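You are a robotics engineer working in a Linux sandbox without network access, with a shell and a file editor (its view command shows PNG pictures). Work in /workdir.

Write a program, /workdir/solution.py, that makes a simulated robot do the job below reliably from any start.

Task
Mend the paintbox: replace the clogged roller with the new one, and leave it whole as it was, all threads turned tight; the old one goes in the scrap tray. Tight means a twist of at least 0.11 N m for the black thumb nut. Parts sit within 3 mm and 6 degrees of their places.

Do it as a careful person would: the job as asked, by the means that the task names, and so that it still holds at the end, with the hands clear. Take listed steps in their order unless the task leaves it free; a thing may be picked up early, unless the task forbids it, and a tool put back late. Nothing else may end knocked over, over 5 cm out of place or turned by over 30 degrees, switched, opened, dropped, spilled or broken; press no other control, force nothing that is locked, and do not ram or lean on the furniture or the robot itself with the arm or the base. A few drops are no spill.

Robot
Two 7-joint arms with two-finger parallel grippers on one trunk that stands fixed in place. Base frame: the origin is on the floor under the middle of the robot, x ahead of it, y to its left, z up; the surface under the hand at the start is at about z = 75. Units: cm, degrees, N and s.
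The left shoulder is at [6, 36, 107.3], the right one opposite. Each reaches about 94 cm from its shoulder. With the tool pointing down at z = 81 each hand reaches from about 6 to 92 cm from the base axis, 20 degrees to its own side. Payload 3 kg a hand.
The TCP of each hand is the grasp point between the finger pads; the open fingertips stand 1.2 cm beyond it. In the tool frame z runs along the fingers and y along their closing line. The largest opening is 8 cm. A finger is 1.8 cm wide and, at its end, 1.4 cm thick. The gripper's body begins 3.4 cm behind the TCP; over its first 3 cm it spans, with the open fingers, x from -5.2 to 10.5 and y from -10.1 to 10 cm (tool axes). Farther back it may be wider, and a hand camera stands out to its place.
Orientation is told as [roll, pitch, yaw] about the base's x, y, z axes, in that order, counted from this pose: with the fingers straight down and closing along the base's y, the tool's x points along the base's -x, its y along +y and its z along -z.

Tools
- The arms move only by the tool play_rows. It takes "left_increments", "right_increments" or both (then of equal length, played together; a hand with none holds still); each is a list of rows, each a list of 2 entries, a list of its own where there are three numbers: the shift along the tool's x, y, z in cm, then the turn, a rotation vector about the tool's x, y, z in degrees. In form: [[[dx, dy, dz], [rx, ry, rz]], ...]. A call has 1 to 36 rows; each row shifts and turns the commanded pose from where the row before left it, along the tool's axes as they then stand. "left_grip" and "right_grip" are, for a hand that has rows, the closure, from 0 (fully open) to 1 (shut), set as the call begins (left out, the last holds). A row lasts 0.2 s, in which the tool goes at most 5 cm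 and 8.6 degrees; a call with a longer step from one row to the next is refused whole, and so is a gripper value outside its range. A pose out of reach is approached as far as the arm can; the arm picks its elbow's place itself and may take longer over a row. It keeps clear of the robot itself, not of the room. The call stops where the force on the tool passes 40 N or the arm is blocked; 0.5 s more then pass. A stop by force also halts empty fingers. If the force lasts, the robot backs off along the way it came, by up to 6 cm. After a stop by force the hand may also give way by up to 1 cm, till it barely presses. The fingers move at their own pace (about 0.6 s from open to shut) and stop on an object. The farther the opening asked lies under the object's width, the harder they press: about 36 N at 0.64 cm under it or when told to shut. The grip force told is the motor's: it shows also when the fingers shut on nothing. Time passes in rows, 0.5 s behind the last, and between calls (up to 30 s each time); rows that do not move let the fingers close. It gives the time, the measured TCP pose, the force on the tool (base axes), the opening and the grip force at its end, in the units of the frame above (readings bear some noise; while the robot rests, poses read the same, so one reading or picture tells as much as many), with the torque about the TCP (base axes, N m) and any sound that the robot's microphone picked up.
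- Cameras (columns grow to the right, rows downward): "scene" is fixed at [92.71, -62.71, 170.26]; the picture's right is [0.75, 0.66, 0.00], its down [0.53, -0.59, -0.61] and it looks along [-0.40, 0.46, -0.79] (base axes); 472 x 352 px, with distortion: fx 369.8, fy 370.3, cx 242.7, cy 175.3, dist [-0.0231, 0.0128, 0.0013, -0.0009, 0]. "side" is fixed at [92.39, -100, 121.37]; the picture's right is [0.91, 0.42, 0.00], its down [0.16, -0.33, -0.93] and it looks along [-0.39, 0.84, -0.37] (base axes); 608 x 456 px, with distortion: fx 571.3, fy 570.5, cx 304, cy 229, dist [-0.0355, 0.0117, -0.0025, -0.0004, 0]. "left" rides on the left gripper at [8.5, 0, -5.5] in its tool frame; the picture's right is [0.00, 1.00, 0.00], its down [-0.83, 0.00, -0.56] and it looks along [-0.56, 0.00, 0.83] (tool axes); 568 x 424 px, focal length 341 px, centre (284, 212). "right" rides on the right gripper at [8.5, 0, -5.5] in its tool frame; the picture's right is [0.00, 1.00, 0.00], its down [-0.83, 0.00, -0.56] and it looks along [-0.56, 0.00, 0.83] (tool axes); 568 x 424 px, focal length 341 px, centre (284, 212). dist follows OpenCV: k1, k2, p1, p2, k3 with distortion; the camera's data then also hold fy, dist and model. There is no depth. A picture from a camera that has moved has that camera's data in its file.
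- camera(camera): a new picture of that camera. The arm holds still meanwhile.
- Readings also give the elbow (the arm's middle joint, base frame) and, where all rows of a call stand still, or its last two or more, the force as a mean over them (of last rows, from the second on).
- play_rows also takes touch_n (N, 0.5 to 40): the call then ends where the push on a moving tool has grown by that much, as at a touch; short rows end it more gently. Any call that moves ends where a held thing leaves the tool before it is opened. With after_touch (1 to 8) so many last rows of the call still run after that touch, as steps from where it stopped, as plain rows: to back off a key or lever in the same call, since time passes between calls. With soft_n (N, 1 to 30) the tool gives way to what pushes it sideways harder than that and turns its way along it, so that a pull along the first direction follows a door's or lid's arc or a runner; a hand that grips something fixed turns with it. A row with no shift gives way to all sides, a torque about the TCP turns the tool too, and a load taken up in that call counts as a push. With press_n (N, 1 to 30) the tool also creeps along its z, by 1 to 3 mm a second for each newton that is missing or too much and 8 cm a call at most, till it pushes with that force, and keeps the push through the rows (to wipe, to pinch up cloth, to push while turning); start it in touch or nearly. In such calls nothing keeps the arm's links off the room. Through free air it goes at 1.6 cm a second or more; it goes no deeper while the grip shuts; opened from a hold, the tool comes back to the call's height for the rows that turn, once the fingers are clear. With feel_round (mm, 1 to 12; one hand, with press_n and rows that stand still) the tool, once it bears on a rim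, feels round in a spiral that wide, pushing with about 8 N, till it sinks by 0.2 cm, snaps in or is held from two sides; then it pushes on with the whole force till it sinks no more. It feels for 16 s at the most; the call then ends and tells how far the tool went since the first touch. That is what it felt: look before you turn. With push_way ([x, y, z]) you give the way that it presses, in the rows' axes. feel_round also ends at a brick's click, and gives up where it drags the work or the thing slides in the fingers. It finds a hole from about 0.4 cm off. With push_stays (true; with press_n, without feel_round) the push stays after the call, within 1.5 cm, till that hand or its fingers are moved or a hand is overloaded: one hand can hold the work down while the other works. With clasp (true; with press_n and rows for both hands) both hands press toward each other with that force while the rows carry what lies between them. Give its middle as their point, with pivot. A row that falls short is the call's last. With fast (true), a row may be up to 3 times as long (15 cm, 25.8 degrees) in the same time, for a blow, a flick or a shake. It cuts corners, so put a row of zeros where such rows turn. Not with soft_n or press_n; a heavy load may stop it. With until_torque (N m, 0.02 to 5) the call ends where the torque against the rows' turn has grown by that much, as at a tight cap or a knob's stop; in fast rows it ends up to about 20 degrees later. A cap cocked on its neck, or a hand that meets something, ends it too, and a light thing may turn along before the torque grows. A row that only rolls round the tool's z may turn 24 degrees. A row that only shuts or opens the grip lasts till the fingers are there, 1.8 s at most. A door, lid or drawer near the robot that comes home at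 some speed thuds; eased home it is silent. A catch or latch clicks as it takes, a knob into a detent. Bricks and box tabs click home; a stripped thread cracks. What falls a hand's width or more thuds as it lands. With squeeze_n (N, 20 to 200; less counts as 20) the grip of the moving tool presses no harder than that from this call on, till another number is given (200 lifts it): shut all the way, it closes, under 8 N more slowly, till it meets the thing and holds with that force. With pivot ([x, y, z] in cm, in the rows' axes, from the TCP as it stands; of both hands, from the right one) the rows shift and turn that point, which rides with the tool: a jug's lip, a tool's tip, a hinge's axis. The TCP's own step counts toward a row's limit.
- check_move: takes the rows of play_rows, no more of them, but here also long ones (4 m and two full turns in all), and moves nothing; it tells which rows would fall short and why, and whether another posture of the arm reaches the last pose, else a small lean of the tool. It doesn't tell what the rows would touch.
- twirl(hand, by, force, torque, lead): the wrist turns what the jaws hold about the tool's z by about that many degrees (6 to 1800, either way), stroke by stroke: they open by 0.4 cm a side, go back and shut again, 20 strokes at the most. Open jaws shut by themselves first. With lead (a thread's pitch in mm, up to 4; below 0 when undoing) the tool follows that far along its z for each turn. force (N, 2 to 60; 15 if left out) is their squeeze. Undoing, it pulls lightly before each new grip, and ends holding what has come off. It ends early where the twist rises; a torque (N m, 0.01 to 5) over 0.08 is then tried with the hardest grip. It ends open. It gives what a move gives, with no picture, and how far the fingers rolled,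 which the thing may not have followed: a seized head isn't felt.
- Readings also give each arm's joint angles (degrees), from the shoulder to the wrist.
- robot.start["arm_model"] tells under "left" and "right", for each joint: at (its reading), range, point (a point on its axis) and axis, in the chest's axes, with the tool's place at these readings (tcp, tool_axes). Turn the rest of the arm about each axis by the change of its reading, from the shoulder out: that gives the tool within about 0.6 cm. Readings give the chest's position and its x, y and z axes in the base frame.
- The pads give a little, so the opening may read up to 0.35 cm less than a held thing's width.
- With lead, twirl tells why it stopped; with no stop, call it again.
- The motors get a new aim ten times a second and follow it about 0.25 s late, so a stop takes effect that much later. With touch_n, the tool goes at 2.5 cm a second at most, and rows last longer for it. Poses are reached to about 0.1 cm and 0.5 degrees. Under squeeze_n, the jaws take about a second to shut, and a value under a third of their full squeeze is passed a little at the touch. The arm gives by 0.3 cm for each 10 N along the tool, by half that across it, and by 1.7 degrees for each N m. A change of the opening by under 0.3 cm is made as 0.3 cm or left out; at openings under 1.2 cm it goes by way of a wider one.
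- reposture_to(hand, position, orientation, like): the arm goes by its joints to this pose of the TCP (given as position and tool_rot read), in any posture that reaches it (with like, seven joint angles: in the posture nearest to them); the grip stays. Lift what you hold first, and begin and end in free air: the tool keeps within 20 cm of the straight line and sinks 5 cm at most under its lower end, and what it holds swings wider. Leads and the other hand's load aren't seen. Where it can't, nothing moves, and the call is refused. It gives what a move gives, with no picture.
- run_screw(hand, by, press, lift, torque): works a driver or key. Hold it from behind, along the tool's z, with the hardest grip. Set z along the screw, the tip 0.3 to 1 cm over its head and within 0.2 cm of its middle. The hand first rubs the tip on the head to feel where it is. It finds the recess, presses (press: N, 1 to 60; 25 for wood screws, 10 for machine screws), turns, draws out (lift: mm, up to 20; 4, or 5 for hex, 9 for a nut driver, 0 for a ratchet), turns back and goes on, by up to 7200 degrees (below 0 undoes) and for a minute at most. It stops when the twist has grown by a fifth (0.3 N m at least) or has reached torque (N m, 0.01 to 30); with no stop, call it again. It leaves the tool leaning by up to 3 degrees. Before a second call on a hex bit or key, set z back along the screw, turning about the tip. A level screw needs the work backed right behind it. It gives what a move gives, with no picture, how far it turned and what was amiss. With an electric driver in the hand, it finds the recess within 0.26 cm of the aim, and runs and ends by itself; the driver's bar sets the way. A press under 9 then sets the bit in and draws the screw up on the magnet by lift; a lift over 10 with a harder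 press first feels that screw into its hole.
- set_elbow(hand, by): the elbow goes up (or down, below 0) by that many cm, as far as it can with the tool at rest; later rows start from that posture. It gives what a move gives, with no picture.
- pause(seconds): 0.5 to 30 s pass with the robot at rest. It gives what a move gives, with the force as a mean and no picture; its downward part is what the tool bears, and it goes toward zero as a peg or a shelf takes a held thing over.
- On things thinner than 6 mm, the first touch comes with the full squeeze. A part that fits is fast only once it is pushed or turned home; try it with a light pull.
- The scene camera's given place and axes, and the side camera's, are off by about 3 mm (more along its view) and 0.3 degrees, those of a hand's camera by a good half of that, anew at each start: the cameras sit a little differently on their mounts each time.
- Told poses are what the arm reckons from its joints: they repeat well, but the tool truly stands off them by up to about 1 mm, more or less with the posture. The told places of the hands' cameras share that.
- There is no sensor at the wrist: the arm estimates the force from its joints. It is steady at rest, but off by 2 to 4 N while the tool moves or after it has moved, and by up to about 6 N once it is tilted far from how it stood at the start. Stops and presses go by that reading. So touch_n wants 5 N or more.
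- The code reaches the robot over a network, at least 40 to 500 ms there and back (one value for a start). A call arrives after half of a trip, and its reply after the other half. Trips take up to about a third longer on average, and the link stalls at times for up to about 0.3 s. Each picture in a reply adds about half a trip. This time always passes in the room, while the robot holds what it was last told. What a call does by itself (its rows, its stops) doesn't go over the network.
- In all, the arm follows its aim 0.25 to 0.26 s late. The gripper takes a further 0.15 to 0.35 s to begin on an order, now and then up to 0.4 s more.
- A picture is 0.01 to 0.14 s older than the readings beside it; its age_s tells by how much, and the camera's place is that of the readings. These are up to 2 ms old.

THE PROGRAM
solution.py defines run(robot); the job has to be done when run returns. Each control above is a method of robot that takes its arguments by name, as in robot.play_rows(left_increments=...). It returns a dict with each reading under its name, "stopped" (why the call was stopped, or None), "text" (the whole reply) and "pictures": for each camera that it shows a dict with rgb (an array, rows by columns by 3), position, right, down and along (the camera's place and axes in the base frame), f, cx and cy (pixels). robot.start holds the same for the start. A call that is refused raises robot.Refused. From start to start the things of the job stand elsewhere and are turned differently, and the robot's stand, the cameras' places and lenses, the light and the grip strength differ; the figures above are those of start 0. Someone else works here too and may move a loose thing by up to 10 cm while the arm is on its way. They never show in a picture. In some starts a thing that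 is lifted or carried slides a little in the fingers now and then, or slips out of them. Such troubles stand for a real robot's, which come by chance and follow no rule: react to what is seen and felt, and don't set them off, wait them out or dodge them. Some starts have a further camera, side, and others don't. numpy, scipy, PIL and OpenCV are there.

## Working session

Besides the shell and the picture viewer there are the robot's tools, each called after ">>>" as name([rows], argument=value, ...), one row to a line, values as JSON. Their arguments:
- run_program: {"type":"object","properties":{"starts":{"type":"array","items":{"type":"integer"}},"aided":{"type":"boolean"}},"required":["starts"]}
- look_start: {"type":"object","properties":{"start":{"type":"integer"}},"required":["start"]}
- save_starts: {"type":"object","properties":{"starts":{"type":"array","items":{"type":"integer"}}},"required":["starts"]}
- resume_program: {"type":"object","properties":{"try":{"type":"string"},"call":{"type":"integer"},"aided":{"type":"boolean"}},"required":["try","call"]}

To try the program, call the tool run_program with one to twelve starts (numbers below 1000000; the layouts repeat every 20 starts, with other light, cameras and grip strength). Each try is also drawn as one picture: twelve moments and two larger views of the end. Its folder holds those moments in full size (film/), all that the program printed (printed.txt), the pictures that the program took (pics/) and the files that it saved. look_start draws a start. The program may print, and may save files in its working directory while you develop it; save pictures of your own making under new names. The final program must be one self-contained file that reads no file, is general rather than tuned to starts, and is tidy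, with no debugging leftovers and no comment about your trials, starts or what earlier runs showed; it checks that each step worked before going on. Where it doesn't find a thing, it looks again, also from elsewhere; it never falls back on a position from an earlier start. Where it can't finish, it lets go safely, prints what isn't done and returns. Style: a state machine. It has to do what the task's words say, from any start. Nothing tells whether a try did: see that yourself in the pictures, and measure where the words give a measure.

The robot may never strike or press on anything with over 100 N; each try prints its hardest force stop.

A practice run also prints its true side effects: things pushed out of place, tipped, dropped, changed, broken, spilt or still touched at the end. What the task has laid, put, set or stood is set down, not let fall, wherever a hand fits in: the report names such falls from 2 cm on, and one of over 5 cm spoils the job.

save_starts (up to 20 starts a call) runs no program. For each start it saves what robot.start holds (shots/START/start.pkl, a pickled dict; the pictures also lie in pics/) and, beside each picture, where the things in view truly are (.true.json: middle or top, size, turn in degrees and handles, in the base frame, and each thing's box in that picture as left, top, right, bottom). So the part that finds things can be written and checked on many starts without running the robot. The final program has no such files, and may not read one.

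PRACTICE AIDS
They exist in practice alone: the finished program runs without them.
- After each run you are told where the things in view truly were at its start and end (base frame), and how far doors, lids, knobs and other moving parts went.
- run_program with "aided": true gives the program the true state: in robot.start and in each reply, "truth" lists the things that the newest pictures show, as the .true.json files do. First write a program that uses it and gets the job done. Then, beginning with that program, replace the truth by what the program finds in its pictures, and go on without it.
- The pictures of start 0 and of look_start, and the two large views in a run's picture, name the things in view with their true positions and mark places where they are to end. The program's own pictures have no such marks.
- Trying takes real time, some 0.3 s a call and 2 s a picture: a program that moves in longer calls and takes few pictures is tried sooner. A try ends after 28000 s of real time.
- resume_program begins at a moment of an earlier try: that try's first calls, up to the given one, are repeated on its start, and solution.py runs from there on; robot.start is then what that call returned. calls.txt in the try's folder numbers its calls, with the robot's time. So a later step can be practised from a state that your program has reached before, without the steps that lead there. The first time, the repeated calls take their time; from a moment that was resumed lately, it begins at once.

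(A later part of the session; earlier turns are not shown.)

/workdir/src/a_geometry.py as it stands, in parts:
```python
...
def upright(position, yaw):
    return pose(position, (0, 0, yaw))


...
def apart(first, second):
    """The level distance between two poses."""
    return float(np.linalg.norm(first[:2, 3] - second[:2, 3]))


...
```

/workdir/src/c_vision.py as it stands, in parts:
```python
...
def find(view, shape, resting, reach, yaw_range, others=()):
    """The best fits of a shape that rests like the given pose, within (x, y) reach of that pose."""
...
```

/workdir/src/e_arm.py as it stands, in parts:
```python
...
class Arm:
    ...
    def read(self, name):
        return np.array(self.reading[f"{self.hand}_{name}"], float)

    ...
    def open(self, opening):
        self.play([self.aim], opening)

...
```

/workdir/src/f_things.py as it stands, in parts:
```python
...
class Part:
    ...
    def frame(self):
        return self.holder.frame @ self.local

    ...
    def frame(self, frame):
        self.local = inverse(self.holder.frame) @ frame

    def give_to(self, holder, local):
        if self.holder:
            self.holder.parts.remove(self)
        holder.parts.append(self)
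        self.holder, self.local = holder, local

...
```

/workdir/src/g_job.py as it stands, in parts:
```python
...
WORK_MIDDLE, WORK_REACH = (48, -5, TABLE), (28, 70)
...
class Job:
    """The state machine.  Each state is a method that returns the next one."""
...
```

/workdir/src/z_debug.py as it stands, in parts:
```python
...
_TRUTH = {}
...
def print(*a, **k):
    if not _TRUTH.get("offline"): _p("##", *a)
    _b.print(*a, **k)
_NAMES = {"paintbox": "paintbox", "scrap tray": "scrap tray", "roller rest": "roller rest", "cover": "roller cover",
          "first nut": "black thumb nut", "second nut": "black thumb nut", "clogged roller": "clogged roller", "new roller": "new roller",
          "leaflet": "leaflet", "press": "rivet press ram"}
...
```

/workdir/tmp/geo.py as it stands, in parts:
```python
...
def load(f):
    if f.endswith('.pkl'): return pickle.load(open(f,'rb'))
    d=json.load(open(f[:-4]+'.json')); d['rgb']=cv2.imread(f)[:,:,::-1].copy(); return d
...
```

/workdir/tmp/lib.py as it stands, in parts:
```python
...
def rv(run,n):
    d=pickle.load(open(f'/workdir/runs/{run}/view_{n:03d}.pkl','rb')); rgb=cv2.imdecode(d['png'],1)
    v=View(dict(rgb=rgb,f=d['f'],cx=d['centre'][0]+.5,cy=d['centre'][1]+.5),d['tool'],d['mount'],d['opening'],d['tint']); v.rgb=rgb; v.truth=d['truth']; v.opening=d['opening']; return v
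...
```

```bash
cd /workdir; sed -n 300,660p src/g_job.py; cat src/z_debug.py
```

```text
        self.travel(stance.local)
        views, frames = [], []
        for share in (-1 / 2, 1 / 3, 1 / 3, 1 / 3):
            arm.roll(share * stance.stroke)
            views.append(self.look())
            self.sight(self.box, views[-1])
            frames.append(self.box.frame)
        arm.roll(-stance.stroke / 2)
        if max(apart(frame, frames[0]) for frame in frames) > 1.2:
            raise Lost(self.box)
        arm.mount, self.box.frame = calibrate(views, self.box.shape, frames, ())
        arm.calibrated = True
        log_calibration(self, views)  # DEBUG
        return self.plan

    # ------------------------------------------------------------ states: taking a part

    def approach(self):
        """Brings the open fingers down round the part."""
        part, arm = self.part, self.arm

        def tool_pose():
            return part.frame @ inverse(self.grip)
        self.line_up(self.box if part.holder is self.box else part, tool_pose)
        arm.move(shifted(tool_pose(), (part.HOVER - 0.2) * Z))
        if abs(arm.lower(tool_pose(), 0.5, 8)) > 0.25:
            raise Trouble(f"the fingers met something beside the {part.name}")
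        log_pose(self, tool_pose(), "at part")  # DEBUG
        return self.begin_turning if part in self.nuts and part.holder is self.box else self.grasp

    def grasp(self):
        """Shuts the fingers.  A nut is gripped twice, crosswise, which centres it on the hand."""
        part, arm = self.part, self.arm
        crosswise = part in self.nuts and not part.astray
        if crosswise:
            arm.roll(-45)
            arm.shut(part.SQUEEZE)
            self.check_grip()
            centred = self.look().tool
            arm.open(part.OPENING)
            arm.roll(90)
        arm.shut(part.SQUEEZE)
        self.check_grip()
        if crosswise:
            self.grip = shifted(self.grip, X * (inverse(self.look().tool) @ centred)[0, 3])
        return self.lift

    def lift(self):
        part, arm = self.part, self.arm
        self.hand.frame = arm.tool
        part.give_to(self.hand, self.grip)
        arm.move(shifted(arm.aim, part.HOVER * Z), step=0.4)
        arm.move(at_height(arm.aim, max(arm.aim[2, 3], CARRY_Z)), step=2)
        self.look()
        return self.carry

    # ------------------------------------------------------------ states: turning a nut

    def begin_turning(self):
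        """Rolls the open fingers back for the first stroke."""
        self.heights, self.twists, self.turned, self.part.tight = [], [], 0.0, False
        down = self.target is self.box
        self.arm.roll(self.stance.stroke / 2 * (-1 if down else 1))
        return self.screw if down else self.unscrew

    def nut_height(self):
        """How far the nut between the fingers stands above its seat, by a new look at it and the box."""
        nut, view = self.part, self.look()
        shape = self.box.shape_with([part for part in self.box.parts if part is not nut])
        fit = match(view, shape, self.box.frame, (0.4, 0.4, 0, 0, 0, 2), others=[(NUT, nut.frame)])
        log_text(f"box moved {_r((fit.frame - self.box.frame)[:3, 3])} {yaw_of(fit.frame) - yaw_of(self.box.frame):.1f} s{fit.support:.2f} tool-stud {_r((view.tool - fit.frame @ nut.local)[:3, 3])}")  # DEBUG
        if fit.support < GLIMPSED:
            raise Lost(self.box)
        self.box.frame = fit.frame
        fit = match(view, NUT, nut.frame, (0, 0.2, 0.3, 0, 0, 0), view.tool[:3, :3], self.low_things(nut))
        log_fit(self, nut, fit, "height")  # DEBUG
        if fit.support < GLIMPSED:
            raise Lost(nut)
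        nut.local = at_height(nut.local, (inverse(self.box.frame) @ fit.frame)[2, 3])
        return nut.local[2, 3] - nut.home[2, 3]

    def stroke(self, angle, squeeze, sink):
        """Follows the nut to where it was last seen, grips it and turns it."""
        arm = self.arm
        off = (self.part.frame @ inverse(Nut.GRIP) - arm.aim)[:3, 3]
        if np.linalg.norm(off[:2]) < 0.2:
            off[:2] = 0
        if np.linalg.norm(off) > 0.08:
            arm.move(shifted(arm.aim, off))
        arm.shut(squeeze)
        self.check_grip()
        arm.roll(angle, sink)
        self.turned += abs(angle)

    def unscrew(self):
        """One stroke that turns the nut up its stud, until it rises no more."""
        nut, arm = self.part, self.arm
        height = self.nut_height()
        self.heights.append((self.turned, height))
        earlier = [height for turned, height in self.heights if turned <= self.turned - 450]
        log_text(f"turned {self.turned:.0f} height {height:.3f}")  # DEBUG
        if earlier and height - earlier[-1] < 0.05:
            if height < nut.THREAD - 0.15:
                raise Trouble(f"the {nut.name} doesn't turn")
            self.stroke(-45, nut.SQUEEZE, 0)
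            return self.lift
        angle, squeeze = (self.stance.stroke, nut.SQUEEZE) if self.turned else (25, HARD_SQUEEZE)
        self.stroke(-angle, squeeze, -np.clip(nut.THREAD - height, 0, angle / 360 * nut.PITCH))
        arm.open(nut.OPENING)
        arm.roll(angle)
        return self.unscrew

    def screw(self):
        """One light stroke that runs the nut down its stud, until the fingers slip on the seated nut."""
        nut, arm = self.part, self.arm
        height = self.nut_height()
        self.heights.append((self.turned, height))
        log_text(f"turned {self.turned:.0f} height {height:.3f}")  # DEBUG
        to_go = min(nut.THREAD, self.heights[0][1] + 0.1) - self.turned / 360 * nut.PITCH
        if height < nut.SEATED and to_go < -0.02:
            return self.tighten
        earlier = [height for turned, height in self.heights if turned <= self.turned - 700]
        if earlier and height > max(nut.SEATED, earlier[-1] - 0.05):
            nut.astray = True
            raise Trouble(f"the {nut.name} doesn't go down its stud")
        angle = self.stance.stroke
        self.stroke(angle, nut.SQUEEZE, np.clip(height, 0, angle / 360 * nut.PITCH))
        arm.open(nut.OPENING)
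        arm.roll(-angle)
        return self.screw

    def tighten(self):
        """One firm stroke, and the twist that the nut then holds against the fingers."""
        nut, arm = self.part, self.arm
        start = arm.aim
        self.stroke(46, FIRM_SQUEEZE if len(self.twists) < 3 else HARD_SQUEEZE, 0)
        loaded = arm.twist()
        arm.open(nut.OPENING)
        self.twists.append(loaded - arm.twist())
        arm.roll(wrap(yaw_of(arm.aim) - yaw_of(start)))
        height = self.nut_height()
        log_text(f"height {height:.3f} twist {self.twists[-1]:.2f} loaded {loaded:.2f}")  # DEBUG
        nut.tight = height < nut.SEATED and len(self.twists) > 1 and np.mean(self.twists[-2:]) >= TIGHT_TWIST
        if not nut.tight and len(self.twists) >= 8:
            raise Trouble(f"the {nut.name} doesn't get tight")
        return self.release if nut.tight else self.tighten

    # ------------------------------------------------------------ states: putting a part

    def carry(self):
        """Brings the held part over its target, or to the table for a new grip if that keeps failing."""
        part, arm = self.part, self.arm
        if self.failed_puts > 1:
            self.target = self.table
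        self.stance = self.put_stance(self.planner(arm), arm.way, part.local)
        if self.stance.room < LEAST_ROOM / 2:
            raise Trouble(f"the hand has no room to put the {part.name} down")
        if self.target is self.table:
            self.mat.occupy(part.shape, self.stance.local)
            self.travel(shifted(self.put_pose(), part.HOVER * Z))
            self.look()
        else:
            self.line_up(self.target, self.put_pose)
        if self.target is self.box and not self.grip_is_known:
            raise Trouble(f"the {part.name} has slid in the fingers")
        return self.set_on_stud if part in self.nuts and self.target is self.box else self.set_down

    def put_pose(self):
        return self.target.frame @ self.stance.local @ inverse(self.part.local)

    def touch_down(self, goal, start):
        """Lowers the part from this high over the goal till it bears; tells how far above the goal."""
        self.arm.move(shifted(goal, start * Z))
        log_pose(self, goal, "over")  # DEBUG
        above = self.arm.lower(goal, 0.12, 6, beyond=0.5)
        log_pose(self, goal, "down")  # DEBUG
        self.check_grip()
        if above < -0.35 and self.target is self.box:
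            raise Lost(self.box)
        return above

    def set_down(self):
        part = self.part
        above = self.touch_down(self.put_pose(), part.HOVER - 0.3)
        if above > (0.3 if self.grip_is_known and not part.astray else 0.9):
            raise Trouble(f"the {part.name} met something {above:.1f} cm too high")
        if self.target is self.box:
            part.give_to(self.box, self.stance.local)
        else:
            frame, level = self.target.frame @ self.stance.local, TRAY_FLOOR * (self.target is self.tray)
            part.give_to(self.table, upright((*frame[:2, 3], TABLE + level), yaw_of(frame)) @ part.LYING[0][0])
        part.astray = False
        return self.release

    def set_on_stud(self):
        """Sets the nut on the thread's start; where it bears on the stud's end, the hand feels round."""
        nut, arm = self.part, self.arm
        goal = shifted(self.put_pose(), nut.THREAD * Z)
        if 0.2 < self.touch_down(goal, 0.9) < 0.75:
            arm.feel_for_hole()
            log_pose(self, goal, "felt")  # DEBUG
            self.check_grip()
        if arm.tool[2, 3] - goal[2, 3] > 0.25:
            raise Trouble(f"the {nut.name} didn't go onto its stud")
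        nut.give_to(self.box, shifted(self.stance.local, nut.THREAD * Z))
        self.box.frame = shifted(self.box.frame, (arm.tool - goal)[:3, 3] * (0.5, 0.5, 0))
        arm.open(nut.OPENING)
        return self.begin_turning

    def release(self):
        """Lets go, rises, and checks that the part lies where it should."""
        part, arm = self.part, self.arm
        arm.open(part.OPENING)
        arm.move(shifted(arm.aim, (part.HOVER + 0.7) * Z), step=0.7)
        view = self.look()
        if self.target is not self.table:
            self.sight(self.target, view, 0.5)
        if self.target is self.box:
            self.gauge_box([view])
            self.check_seat(part, view)
        else:
            self.sight(part, view)
        self.tried = []
        return self.choose

    def check_seat(self, part, view):
        seat = self.box.frame @ part.home
        fit = match(view, part.shape, seat, (0.3, 0.3, 0.3, 0, 0, 0), others=self.low_things(part),
                    play=np.array([0, 0, 0, 2, 2, part.PLAY]))
        log_fit(self, part, fit, "seated")  # DEBUG
        if fit.support < SEEN or not part.sits(fit.frame, seat):
            raise Lost(part)
        if part is self.cover:
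            local = inverse(self.box.frame) @ fit.frame
            part.local = upright((*local[:2, 3], BODY_TOP), yaw_of(local))

    # ------------------------------------------------------------ states: trouble and the end

    def recover(self):
        """Gets the hand clear of the work; what has gone from its place is then looked for."""
        part, arm = self.part, self.arm
        if isinstance(self.trouble, Lost):
            self.lost = self.trouble.thing
        if part in self.hand.parts:
            arm.play([arm.aim] * 3)
            if not self.gripping:
                self.hand.frame, self.lost, part.astray = arm.tool, part, True
                part.give_to(self.table, part.frame)
        if part and not self.hand.parts:
            arm.open(part.OPENING)
        arm.move(at_height(arm.aim, max(arm.aim[2, 3], CARRY_Z + 1)), step=1)
        if self.lost:
            return self.search
        self.failed_puts += 1
        arm.postures = arm.postures[1:] + arm.postures[:1]
        return self.carry if self.hand.parts else self.choose

    def search(self):
        """Looks for the lost thing from above its last place, then from all round it."""
        lost, last = self.lost, self.lost.frame[:3, 3]
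        for shift, yaw in itertools.product(SEARCH_SHIFTS, (0, 90)):
            view = self.look_down_on(last + shift, SEARCH_Z, yaw)
            if view and (self.locate_part(lost, view) if isinstance(lost, Part) else self.locate(lost, view)):
                self.lost = None
                return self.carry if self.hand.parts else self.choose
        print(f"The {lost.name} wasn't found.")
        return self.give_up

    def locate(self, thing, view):
        """Finds a thing round about its last place; tells whether it is in the view."""
        others = [(part.shape, part.frame) for part in self.hand.parts]
        fits = [match(view, thing.shape, thing.levelled, (1.2, 1.2, 0, 0, 0, 6), others=others),
                *find(view, thing.shape, thing.levelled, (14, 14), thing.yaw_range, others)]
        fit = max(fits, key=lambda fit: fit.merit - 0.02 * max(apart(fit.frame, thing.frame) - 12, 0))
        log_fit(self, thing, fit, "locate")  # DEBUG
        if fit.merit > FOUND:
            thing.frame = fit.frame
        return fit.merit > FOUND

    def locate_part(self, part, view):
        """Takes a close look at each likely spot in the view; tells whether the part was at one."""
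        if part.holder in (self.box, self.rest):
            self.locate(part.holder, view)
        fits = [fit for fit in self.candidates(part, view, part.frame, 20) if fit.merit > 0.25]
        fits.sort(key=lambda fit: 0.01 * apart(fit.frame, part.frame) - fit.merit)
        for fit in fits[:5]: log_fit(self, part, fit, "far")  # DEBUG
        return any(self.inspect(part, spot, view) for spot in distinct([fit.frame for fit in fits], 3)[:2])

    def seats(self, part):
        return [(self.box, part.home)] + ([(self.rest, pose(REST_AXLE_Z * Z))] if part is self.new else [])

    def is_twin(self, part, frame):
        """Whether the pose is that of the other nut or the other roller."""
        return any(type(other) is type(part) and other is not part and apart(frame, other.frame) < 1.5
                   for other in (self.old, self.new, *self.nuts))

    def candidates(self, part, view, spot, reach):
        """The part's fits on its seats, on the table near a spot and, for a nut, on the cover."""
        others = self.low_things(part)
        tops = [(upright((*spot[:2, 3], TABLE), yaw_of(part.frame)), reach)]
        if part in self.nuts:
            tops.append((shifted(self.box.levelled, COVER_TOP * Z), 8))
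        fits = [fit for (top, reach), (lying, yaw_range) in itertools.product(tops, part.LYING)
                for fit in find(view, part.shape, top @ lying, (reach, reach), yaw_range, others)]
        for holder, local in self.seats(part):
            seat = holder.frame @ local
            fits.append(match(view, part.shape, seat, part.ASKEW, seat[:3, :3], others))
        return sorted((fit for fit in fits if not self.is_twin(part, fit.frame)), key=lambda fit: -fit.merit)

    def inspect(self, part, spot, far_view):
        """Looks closely at a spot from two sides; if the part is there, notes how it lies."""
        z = max(CARRY_Z + 1, spot[2, 3] + 7)
        views = [self.look_down_on(spot[:3, 3], z, yaw) for yaw in (0, 90)]
        views, others = [view for view in views if view] or [far_view], self.low_things(part)
        best, most = None, SEEN
        for start in (fit.frame for view in views for fit in self.candidates(part, view, spot, 0)[:3]):
            frame = refine(views, part.shape, start, part.ASKEW, start[:3, :3], others, (10, 6, 4, 3, 2, 2))
            fits = [Fit(view, part.shape, frame, others) for view in views]
            for fit in fits: log_fit(self, part, fit, "close")  # DEBUG
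            support = np.mean([fit.support for fit in fits if fit.shown] or [0])
            if support > most and max(fit.colour for fit in fits) > 0.15 and not self.is_twin(part, frame):
                best, most = frame, support
        if best is not None:
            self.settle(part, best)
        return best is not None

    def settle(self, part, frame):
        """Notes that a part has turned up at this pose: in a seat, or astray."""
        part.give_to(self.table, frame)
        part.astray = True
        for holder, seat in self.seats(part):
            local = inverse(holder.frame) @ frame
            seat = shifted(seat, np.clip(local[2, 3] - seat[2, 3], 0, part.THREAD) * Z)
            if part.sits(local, seat):
                part.give_to(holder, seat)
                part.astray = False
        log_text(f"settled {part.name} in {part.holder.name} {_r(frame[:3, 3])} axis {_r(frame[:3, :3] @ part.AXIS)} astray {part.astray}")  # DEBUG

    def finish(self):
        self.travel(self.arm.parked)

    def give_up(self):
        """Sets down what the hand holds, lets go and gets clear."""
        arm = self.arm
        if self.hand.parts:
            self.target = self.table
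            self.stance = self.put_stance(self.planner(arm), arm.way, self.part.local)
            if self.stance.room > 0:
                arm.move(*self.planner(arm).route(arm.way, at_height(self.put_pose(), CARRY_Z)).corners)
            arm.lower(at_height(arm.aim, TABLE + 1.3), 0.3, 8)
        if self.part:
            arm.open(self.part.OPENING)
        arm.move(at_height(arm.aim, max(arm.aim[2, 3], CARRY_Z + 4)), step=1)
        return None


def run(robot):
    Job(robot).run()


# debugging aids (left out of the final build)
import time as _time
_TRUTH = {}
import builtins as _b
def _p(*a):
    if _TRUTH.get("offline"): return _b.print(*a)
    with open("log.txt", "a") as f: _b.print(*a, file=f)
def print(*a, **k):
    if not _TRUTH.get("offline"): _p("##", *a)
    _b.print(*a, **k)
_NAMES = {"paintbox": "paintbox", "scrap tray": "scrap tray", "roller rest": "roller rest", "cover": "roller cover",
          "first nut": "black thumb nut", "second nut": "black thumb nut", "clogged roller": "clogged roller", "new roller": "new roller",
          "leaflet": "leaflet", "press": "rivet press ram"}
_COUNT = [0]
def _r(v, n=2): return np.round(np.asarray(v, float), n).tolist()
def log_text(text): _p("    " + text)
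def log_call(arm, rows, options):
    r = arm.reading
    extra = " | ".join(l for l in r["text"].split("\n") if not l.startswith(("left_", "right_", "chest", "time", "head pan", "stops so far")) and "allow" not in l)
    if extra and "as much as was asked" not in extra: _p("    !!", r["time"], extra[:300])
def log_posture(arm, joints): _p("    posture", arm.hand, _r(joints, 0), "->", _r(arm.read("joint angles"), 0), arm.reading["stopped"])
def log_look(arm, view, reply):
    _TRUTH["now"] = reply.get("truth") or []
    _COUNT[0] += 1
    import pickle, os
    ok, png = cv2.imencode(".png", reply["pictures"][arm.hand]["rgb"])
    with open("view_%03d.pkl" % _COUNT[0], "wb") as f:
        pickle.dump(dict(png=png, f=view.focus, centre=view.centre, tool=view.tool, mount=view.mount, opening=arm.opening, tint=view.tint, truth=_TRUTH["now"], hand=arm.hand), f)
def log_state(job, state):
    again, _TRUTH["state"] = _TRUTH.get("state") == state.__name__, state.__name__
    if state.__name__ in ("choose", "lift", "carry"): _save(job, state.__name__)
    if not again:
        _p("%.0f %s %s %s" % (max(a.reading["time"] for a in job.arms), state.__name__.upper(), job.part.name if job.part else "", job.arm.hand))
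def _truth(thing, frame):
    found = [t for t in _TRUTH.get("now", []) if t["name"] == _NAMES.get(thing.name) and "centre" in t]
    if not found: return ""
    t = min(found, key=lambda t: np.linalg.norm(np.array(t["centre"][:2]) - frame[:2, 3]))
    return "T%s %s/%s" % (t["centre"], t.get("yaw"), t.get("tilt"))
def log_fit(job, thing, fit, what):
    extra = ""
    if what == "in hand":
        local = inverse(job.hand.frame) @ fit.frame
        extra = "grip %s %s" % (_r(local[:3, 3], 3), _r(rotation_vector(local @ inverse(job.grip)), 1))
    if what == "seated":
        off = inverse(job.box.frame @ thing.home) @ fit.frame
        extra = "off %s %s" % (_r(off[:3, 3]), _r(rotation_vector(off), 1))
    if what in ("far", "close"): extra = "axis %s" % _r(fit.frame[:3, :3] @ thing.AXIS)
    _p("    v%d %s %s %s yaw %.1f s%.2f c%.2f v%.2f m%.2f %s %s" % (_COUNT[0], what, thing.name, _r(fit.frame[:3, 3]), yaw_of(fit.frame), fit.support, fit.colour, fit.shown, fit.merit, extra, _truth(thing, fit.frame)))
def log_gauge(job, views, shape, others, B):
    _p("    v%d gauge %s yaw %.2f tilt %s moved %s sup %s %s" % (_COUNT[0], _r(B[:3, 3], 3), yaw_of(B), _r(B[:2, 2] * 57.3), _r((B - job.box.frame)[:3, 3], 3), [round(Fit(v, shape, B, others).support, 2) for v in views], _truth(job.box, B)))
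def log_plan(job, plan): _p("    plan", plan.arm.hand, "room %.1f" % plan.room, "joints", _r(plan.joints, 0), "stroke", plan.stance.stroke, "cpu %.0f" % _time.process_time())
def log_calibration(job, views):
    arm = job.arm
    _p("    mount", _r((arm.mount - TOLD_MOUNT)[:3, 3]), _r(rotation_vector(arm.mount @ inverse(TOLD_MOUNT))), "box", _r(job.box.frame[:3, 3]),
          [_r((refine([v], job.box.shape, job.box.frame, np.array([1, 1, .2, 0, 0, 2])) - job.box.frame)[:3, 3]) for v in views], _truth(job.box, job.box.frame))
def log_pose(job, goal, what):
    arm = job.arm
    _p("    %s err %s %s F %s open %.2f" % (what, _r((arm.tool - goal)[:3, 3]), _r(rotation_vector(arm.tool @ inverse(goal)), 1), _r(arm.read("force"), 1), arm.opening))
def log_torque(job, what):
    arm = job.arm
    _TRUTH["tq"] = _TRUTH.get("tq", "") + " %s T%.2f G%.0f Fz%.1f" % (what, arm.read("ft_torque")[2], arm.read("grasp_force"), arm.read("force")[2])
    if what == "opened": _p("   ", _TRUTH.pop("tq"))
def _plain(v):
    if isinstance(v, np.ndarray): return v.tolist()
    if isinstance(v, dict): return {k: _plain(x) for k, x in v.items() if k not in ("rgb", "truth")}
    if isinstance(v, (list, tuple)): return [_plain(x) for x in v]
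    return v.item() if isinstance(v, np.generic) else v
def _save(job, name):
    import json
    t = max(a.reading["time"] for a in job.arms)
    start = _TRUTH.setdefault("start", _plain({k: v for k, v in job.robot.start.items() if k != "text"}))
    d = dict(start=start, time=t, arm=job.arm.hand, things={x.name: x.frame for x in (job.box, job.tray, job.rest, job.leaflet, job.press, job.hand)},
             parts={p.name: [p.holder.name, p.local, p.astray, getattr(p, "tight", True)] for p in (job.old, job.new, job.cover, *job.nuts)},
             arms={a.hand: [a.aim, a.mount, a.tint, a.calibrated, a.offsets] for a in job.arms},
             part=job.part and job.part.name, target=job.target and job.target.name, grip=job.grip)
    json.dump(_plain(d), open("state_%04d_%s.json" % (t, name), "w"))
def _restore(robot, d):
    class Fake: start = d["start"]
    job = Job(Fake); job.robot = robot; _TRUTH["start"] = d["start"]
    things = {x.name: x for x in (job.box, job.tray, job.rest, job.leaflet, job.press, job.hand, job.table)}
    parts = {p.name: p for p in (job.old, job.new, job.cover, *job.nuts)}
    for name, frame in d["things"].items(): things[name].frame = None if frame is None else np.array(frame)
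    for name, (holder, local, astray, tight) in d["parts"].items():
        parts[name].give_to(things[holder], np.array(local)); parts[name].astray, parts[name].tight = astray, tight
    for a in job.arms:
        aim, mount, a.tint, a.calibrated, offsets = d["arms"][a.hand]
        a.robot, a.reading, a.aim, a.mount, a.offsets = robot, robot.start, np.array(aim), np.array(mount), [np.array(o) for o in offsets]
        if a.hand == d["arm"]: job.arm = a
    job.part, job.target, job.grip = parts.get(d["part"]), things.get(d["target"]), d["grip"] and np.array(d["grip"])
    return job
```

```bash
cd /workdir; cat tmp/lib.py; cat tmp/p2.py; cat tmp/lg.sh; cat build.py; nproc; ls runs | tail -30
```

```text
import sys, glob, pickle, json, time, os
sys.path.insert(0,'/workdir/tmp'); sys.path.insert(0,'/workdir/dev')
for _f in sorted(glob.glob('/workdir/src/[a-z]_*.py')): exec(compile(open(_f).read(),_f,'exec'))
_TRUTH['offline']=True
from base import rot_of
def cam_of(p):
    C=np.eye(4); C[:3,0]=p['right']; C[:3,1]=p['down']; C[:3,2]=p['along']; C[:3,3]=p['position']
    u,_,v=np.linalg.svd(C[:3,:3]); C[:3,:3]=u@v; return C
NOM=np.eye(4); NOM[:3,0]=[0,1,0]; NOM[:3,2]=[-.5625,0,.8268]; NOM[:3,1]=np.cross(NOM[:3,2],NOM[:3,0]); NOM[:3,3]=[8.5,0,-5.52]
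def getview(f,opening=None,tint=None):
    p=pickle.load(open(f,'rb')); C=cam_of(p); h=p.get('hand'); r=p.get('read',{})
    if h and h+'_position' in r:
        T=np.eye(4); T[:3,:3]=rot_of(r[h+'_tool_rot']); T[:3,3]=r[h+'_position']; M=inverse(T)@C; op=r[h+'_opening']
    else: M=NOM.copy(); T=C@inverse(M); op=opening or 8
    v=View(p,T,M,op,tint); v.rgb=p['rgb']; v.truth=p.get('truth') or []
    return v
def tru(v,name):
    out=[]
    for t in v.truth:
        if t['name']==name:
            c=np.array(t['centre'],float)
            if name in('paintbox','scrap tray','roller rest','roller cover'): c[2]=t['foot_top_z'][0]
            out.append(upright(c,t['yaw']))
    return out
def draw(v,items,scale=2,others=(),crop=None):
    im=cv2.resize(np.ascontiguousarray(v.rgb[:,:,::-1]),None,fx=scale,fy=scale,interpolation=cv2.INTER_CUBIC)
    cs,_=cv2.findContours(cv2.resize(v.free,None,fx=scale,fy=scale).astype(np.uint8),cv2.RETR_LIST,cv2.CHAIN_APPROX_SIMPLE); cv2.drawContours(im,cs,-1,(255,0,255),1)
    for sh,T in items:
        e,m=v.features(sh,T,[i for i in list(items)+list(others) if i[1] is not T])
        if len(e):
            for q in (v.project(place(T,e[:,:3]))+.5)*scale-.5: cv2.circle(im,(int(round(q[0]*16)),int(round(q[1]*16))),16,(0,0,255),-1,cv2.LINE_AA,4)
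    return im
def sheet(ims,out,cols):
    h=max(i.shape[0] for i in ims);w=max(i.shape[1] for i in ims); rows=(len(ims)+cols-1)//cols
    M=np.zeros((rows*h,cols*w,3),np.uint8)
    for k,i in enumerate(ims): M[(k//cols)*h:(k//cols)*h+i.shape[0],(k%cols)*w:(k%cols)*w+i.shape[1]]=i
    cv2.imwrite(out,M)
def whole(roller=OLD_ROLLER,nuts=(-1,1),cover=True):
    s=Shape('navy').add(BODY,np.eye(4))
    if roller: s.add(roller,pose(AXLE_Z*Z))
    if cover: s.add(COVER,pose(BODY_TOP*Z))
    for k in nuts: s.add(NUT,pose((k*STUD_X,0,COVER_TOP+NUT_HALF)))
    return s
S8=[21,24,26,27,28,30,31,33]
def rv(run,n):
    d=pickle.load(open(f'/workdir/runs/{run}/view_{n:03d}.pkl','rb')); rgb=cv2.imdecode(d['png'],1)
    v=View(dict(rgb=rgb,f=d['f'],cx=d['centre'][0]+.5,cy=d['centre'][1]+.5),d['tool'],d['mount'],d['opening'],d['tint']); v.rgb=rgb; v.truth=d['truth']; v.opening=d['opening']; return v
def show(run,ns,out='tmp/a.png',cols=3,scale=1):
    sheet([cv2.resize(np.ascontiguousarray(rv(run,n).rgb[:,:,::-1]),None,fx=scale,fy=scale,interpolation=cv2.INTER_CUBIC) for n in ns],out,cols)
__name__='x'; exec(open('tmp/p1.py').read())
def log_text(t): pass
def setup(s,shift=None):
    r=R(); r.start=pickle.load(open(f'shots/{s}/start.pkl','rb')); J=Job(r); T=truth(s)
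    J.box.frame=upright([*T['paintbox']['centre'][:2],75],T['paintbox']['yaw'])
    J.rest.frame=upright([*T['new roller']['centre'][:2],75],T['new roller']['yaw'])
    J.tray.frame=upright([*T['scrap tin']['top'][:2],75],T['scrap tin']['yaw'])
    if 'leaflet' in T: J.leaflet.frame=upright([*T['leaflet']['centre'][:2],75],T['leaflet']['yaw']+90)@pose((-9.6,0,0))
    if 'rivet press ram' in T: J.press.frame=pose([*T['rivet press ram']['centre'][:2],75])
    return J,T
class Mat(BareMat):
    def __init__(self,J):
        self.points = self.CORNER + self.CELL * np.dstack(np.indices(self.CELLS))
        P=np.dstack([self.points,np.full(self.CELLS,75.3)]); rx=J.press.frame[0,3] if J.press.frame is not None else 75
        ry=J.press.frame[1,3] if J.press.frame is not None else 30
        bare=(P[...,0]>max(rx-44,26))&(P[...,0]<rx-14)&(P[...,1]>ry-47)
        for sh,f in J.low_things(): bare&=sh.distance(place(inverse(f),P))>1.2
        self.clearance = self.CELL * cv2.distanceTransform(np.pad(bare, 1).astype(np.uint8), cv2.DIST_L2, 5)[1:-1, 1:-1]
def simulate(J):
    out=[]
    while J.tasks():
        J.part,J.target=J.tasks()[0]; J.mat=Mat(J); t=time.time(); p=roomiest(J.plans())
        if p.room<LEAST_ROOM: out.append('FAIL %s'%J.part.name); break
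        J.arm=p.arm; put=J.put_stance(J.planner(p.arm),p.stance.way,p.grip); pts,_,tool=p.arm.chain.forward(p.joints)
        sw=unit(np.cross(Z,tool[:3,3]-p.arm.chain.shoulder))@(pts[3]-p.arm.chain.shoulder)
        hi=max(c[2,3] for c in put.way.corners)
        out.append('%s%d:%.1f/%d%s%s'%(p.arm.hand[0].upper(),round(sw),p.room,max(p.stance.stroke,put.stroke),'^' if hi>90 else '',' (%.0fs)'%(time.time()-t) if time.time()-t>3 else ''))
        J.part.give_to(J.target,put.local)
    return ' '.join(out)
if len(sys.argv)<2:
  for s in range(20):
    J,T=setup(s); print(s,'L' if 'leaflet' in T else '-','P' if J.press.frame is not None else '-',simulate(J),flush=True)
#!/bin/bash
# lg.sh run before after [nth trouble]
f=runs/$1/log.txt; n=$(grep -n "^## Trouble" $f | sed -n "${4:-1}p" | cut -d: -f1)
sed -n "$((n-$2)),$((n+$3))p" $f | grep -v -e "head pan" -e "stops so far: [0-9]*, the hardest at [0-9]* N$" | cut -c1-${W:-190}
import glob, sys
final = 'final' in sys.argv
text = ''
for f in sorted(glob.glob('/workdir/src/[a-z]_*.py')):
    if final and 'z_debug' in f: continue
    text += open(f).read()
if final: text = ''.join(l for l in text.splitlines(True) if not l.rstrip().endswith('# DEBUG'))
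for a in sys.argv[1:]:
    if a.endswith('.json'): text += '\nimport json\n_STATE = json.loads(%r)\n' % open(a).read()
    if a.endswith('.py'): text += open(a).read()
compile(text, 'solution.py', 'exec')
open('/workdir/solution.py', 'w').write(text)
print(len(text.splitlines()), 'lines; longest', max(map(len, text.splitlines())))
2
006_start0
007_start0
008_start0
009_start0
010_start21
010_start24
010_start26
010_start27
010_start28
010_start30
010_start31
010_start33
011_start0
011_start28
012_start28
013_start28
014_start0
014_start28
015_start28
016_start40
016_start41
016_start42
016_start43
016_start44
016_start45
016_start46
016_start47
016_start49
016_start50
017_start49
```

```bash
cd /workdir; cat > tmp/s1.py <<'EOF'
from lib import *
runs=[f'016_start{s}' for s in (40,41,42,43,44,45,46,47,49,50)]
class R: pass
r=R(); r.start=pickle.load(open('shots/0/start.pkl','rb')); J=Job(r)
for run in runs:
    out=[]
    for thing in (J.box,J.rest,J.tray,J.leaflet,J.press):
        res=[]
        for n in (1,2):
            v=rv(run,n); t=time.time()
            fs=find(v,thing.shape,upright(WORK_MIDDLE,thing.yaw),WORK_REACH,thing.yaw_range)
            _TRUTH['now']=v.truth
            tr=[x for x in v.truth if x['name']==_NAMES[thing.name]]
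            if fs:
                f=fs[0]; e=np.linalg.norm(np.array(tr[0].get('centre',tr[0].get('top'))[:2])-f.frame[:2,3]) if tr else -1
                nxt=max([g.merit for g in fs if apart(g.frame,f.frame)>3] or [0])
                res.append('%.2f/%.2f e%.1f'%(f.merit,nxt,e))
            else: res.append('-')
        out.append(thing.name[:6]+' '+' | '.join(res))
    print(run[4:],'; '.join(out),flush=True)
EOF
time python3 tmp/s1.py
```

```text
Traceback (most recent call last):
  File "/workdir/tmp/s1.py", line 12, in <module>
    _TRUTH['now']=v.truth
    ^^^^^^
NameError: name '_TRUTH' is not defined

real	0m7.790s
user	0m7.163s
sys	0m0.118s
```

```bash
cd /workdir; cat tmp/p1.py | head -30; python3 - <<'EOF'
import re
s=open('/workdir/tmp/p2.py').read()
s=s.replace("""        self.points = self.CORNER + self.CELL * np.dstack(np.indices(self.CELLS))
        P=np.dstack([self.points,np.full(self.CELLS,75.3)]);""","""        level = self.CORNER + self.CELL * np.dstack(np.indices(self.CELLS)); self.points=np.dstack([level,np.full(self.CELLS,75.)])
        P=np.dstack([level,np.full(self.CELLS,75.3)]);""")
s=s.replace("        self.clearance = self.CELL * cv2.distanceTransform(np.pad(bare, 1).astype(np.uint8), cv2.DIST_L2, 5)[1:-1, 1:-1]\n","        self.bare=bare\n")
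s=s.replace("        J.part.give_to(J.target,put.local)\n","""        if J.target is J.tray: J.part.give_to(J.table,J.tray.frame@put.local)
        else: J.part.give_to(J.target,put.local)
""")
open('/workdir/tmp/p2.py','w').write(s)
EOF
time python3 tmp/p2.py
```

```text
exec(open('tmp/lib.py').read())
class R:
    class Refused(Exception): pass
def truth(s):
    T={}
    for f in glob.glob(f'shots/{s}/pics/*.true.json'):
        J=json.load(open(f)); J=J if isinstance(J,list) else J['things']
        for t in J: T.setdefault(t['name'],t)
    return T
if __name__=='__main__':
  T=truth(0); print({k:{a:b for a,b in v.items() if a!='box'} for k,v in T.items() if k in('leaflet','scrap tin','scrap tray','paintbox')})
0 - P L0:2.7/270 L10:2.9/180 L0:5.8/0 L10:2.4/0^ L0:5.4/0 L0:5.9/0 L10:2.6/270 L0:2.7/270
1 - P L20:2.4/180^ L0:3.2/270 L0:2.4/0^ L0:2.5/0^ L0:2.5/0 L0:2.4/0^ L0:3.2/270 L10:2.5/270
2 L P L0:3.6/270 L0:4.9/270 L0:3.7/0 R0:5.4/0 (5s) R10:3.9/0 R0:4.7/0 R0:2.7/270 L0:2.9/270
3 L P L0:2.7/270 L0:2.5/270 L0:2.4/0 L0:3.7/0 L0:5.3/0 L10:2.5/0^ L0:2.5/270 L0:2.7/270
4 L P L0:5.6/270 L0:5.3/270 L0:2.9/0 L0:4.7/0 R0:4.4/0 R10:3.6/0 R0:4.2/270 R0:6.1/270
5 - P L0:2.9/270 L0:2.8/270 L10:2.5/0 L0:3.9/0 L0:5.3/0 L10:2.6/0 L0:2.8/270 L0:2.9/270
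6 - P L0:2.5/270 L0:4.4/270 L0:3.9/0 L0:3.4/0 L0:5.4/0 L0:6.2/0 L0:4.0/270 L0:2.5/270
7 L P L0:3.7/270 L0:4.4/270 L0:7.2/0 L0:5.0/0 L0:4.4/0 L0:3.2/0 L0:4.4/270 L0:3.2/270
8 L P L0:4.9/270 R0:4.0/270 R0:3.7/0 R0:5.4/0 R0:2.6/0 R0:3.7/0 R0:4.0/270 R0:4.6/270
9 - P L0:3.6/270 L0:2.5/270 L0:2.9/0 L10:2.7/0 L0:5.3/0 L0:2.9/0 L0:2.5/270 L0:3.6/270
10 L P L0:5.7/270 R0:3.1/270 R0:3.8/0 R0:5.3/0 R0:3.0/0 R0:3.9/0 R0:2.9/270 R0:3.6/270
11 L P L0:4.2/270 L10:2.2/270 L0:6.4/0 L0:4.7/0 R0:5.4/0 R0:6.5/0 L10:2.2/270 L0:4.0/270
12 - P L10:2.7/180 L0:3.6/270 L0:2.7/0^ L-10:2.2/0^ (5s) L0:3.7/0 L0:2.7/0^ L0:3.6/270 L10:2.6/180
13 L P L0:3.5/270 L0:3.7/270 L0:4.1/0 L0:5.0/0 L0:2.7/0 L0:5.0/0 L0:3.7/270 L0:3.6/270
14 L P L0:4.1/270 L0:3.4/270 L0:2.9/0 L0:2.5/0 L0:4.4/0 L0:2.9/0 L0:3.3/270 L0:4.1/270
15 L P L0:3.8/270 L0:3.1/270 L10:2.6/0^ L10:2.6/0 L0:2.6/0 L10:2.9/0 L0:2.7/270 L0:3.8/270
16 - P L10:2.3/180 (4s) L0:4.6/270 L0:2.7/0^ L0:4.1/0 L0:4.2/0 L-10:2.8/0^ L0:4.7/270 L10:2.3/270 (3s)
17 - P L-10:2.4/270 L0:4.4/270 L10:2.5/0^ L0:2.5/0 L0:5.3/0 L0:2.5/0^ L0:4.3/270 R10:3.2/270
18 L P L0:3.6/270 L0:3.1/270 L0:4.0/0 L10:2.4/0 L0:5.1/0 L0:4.0/0 L0:3.1/270 L0:3.6/270
19 - P L0:4.2/270 L0:5.0/270 L0:8.0/0 L10:2.8/0 L0:5.3/0 L0:3.4/0 L0:4.9/270 L0:3.8/270
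real	1m25.754s
user	1m24.349s
sys	0m0.558s
```

```bash
cd /workdir; sed -i "1s/.*/exec(open('tmp\/lib.py').read())/" tmp/s1.py; time python3 tmp/s1.py
```

```text
start40 paintb 0.76/0.33 e0.1 | 0.87/0.31 e0.2; roller 0.47/0.00 e-1.0 | 0.62/0.17 e0.1; scrap  0.86/0.55 e-1.0 | 0.47/0.40 e-1.0; leafle 0.19/0.17 e91.1 | 0.79/0.22 e9.6; press 0.75/0.00 e0.0 | -
start41 paintb 0.60/0.33 e0.3 | 0.85/0.32 e0.4; roller 0.58/0.00 e-1.0 | 0.69/0.11 e-1.0; scrap  0.74/0.60 e-1.0 | 0.49/0.37 e-1.0; leafle 0.29/0.19 e31.6 | 0.64/0.49 e10.1; press 0.80/0.36 e0.6 | -
start42 paintb 0.76/0.31 e0.2 | 0.87/0.38 e0.3; roller 0.51/0.00 e-1.0 | 0.58/0.16 e-1.0; scrap  0.84/0.64 e-1.0 | 0.56/0.51 e-1.0; leafle 0.25/0.23 e55.3 | 0.84/0.37 e9.6; press 0.76/0.07 e0.3 | -
start43 paintb 0.59/0.35 e0.2 | 0.80/0.30 e0.1; roller 0.63/0.10 e-1.0 | 0.49/0.12 e-1.0; scrap  0.85/0.53 e-1.0 | 0.80/0.56 e-1.0; leafle 0.33/0.24 e52.6 | 0.72/0.32 e-1.0; press 0.77/0.00 e0.1 | 0.73/0.28 e-1.0
start44 paintb 0.80/0.31 e0.2 | 0.79/0.28 e0.1; roller - | 0.50/0.00 e-1.0; scrap  0.81/0.60 e0.6 | 0.80/0.61 e-1.0; leafle 0.32/0.23 e58.3 | 0.59/0.30 e-1.0; press 0.79/0.00 e0.2 | 0.91/0.48 e-1.0
start45 paintb 0.60/0.30 e0.3 | 0.82/0.26 e0.1; roller 0.58/0.00 e-1.0 | 0.65/0.16 e-1.0; scrap  0.74/0.48 e0.3 | 0.44/0.42 e-1.0; leafle 0.23/0.22 e52.7 | 0.74/0.39 e9.6; press 0.80/0.09 e0.1 | -
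start46 paintb 0.74/0.28 e0.2 | 0.74/0.30 e0.3; roller 0.73/0.00 e-1.0 | 0.47/0.15 e-1.0; scrap  0.82/0.61 e-1.0 | 0.63/0.57 e-1.0; leafle 0.20/0.20 e48.8 | 0.72/0.51 e9.8; press 0.80/0.37 e-1.0 | -
start47 paintb 0.86/0.34 e0.1 | 0.86/0.30 e0.2; roller 0.75/0.00 e-1.0 | 0.66/0.17 e-1.0; scrap  0.92/0.59 e-1.0 | 0.52/0.50 e-1.0; leafle 0.18/0.17 e50.4 | 0.83/0.44 e9.4; press 0.84/0.22 e-1.0 | 0.51/0.00 e-1.0
start49 paintb 0.79/0.34 e0.3 | 0.89/0.33 e0.4; roller 0.71/0.00 e-1.0 | 0.59/0.11 e-1.0; scrap  0.80/0.62 e-1.0 | 0.61/0.43 e-1.0; leafle 0.29/0.25 e52.3 | 0.83/0.52 e10.1; press 0.80/0.41 e0.5 | -
start50 paintb 0.82/0.39 e0.2 | 0.80/0.22 e0.2; roller 0.41/0.09 e-1.0 | 0.29/0.00 e0.4; scrap  0.86/0.57 e-1.0 | 0.70/0.55 e-1.0; leafle 0.32/0.19 e49.8 | 0.63/0.24 e-1.0; press 0.69/0.42 e0.2 | 0.74/0.26 e-1.0
real	3m50.473s
user	3m49.539s
sys	0m0.224s
```

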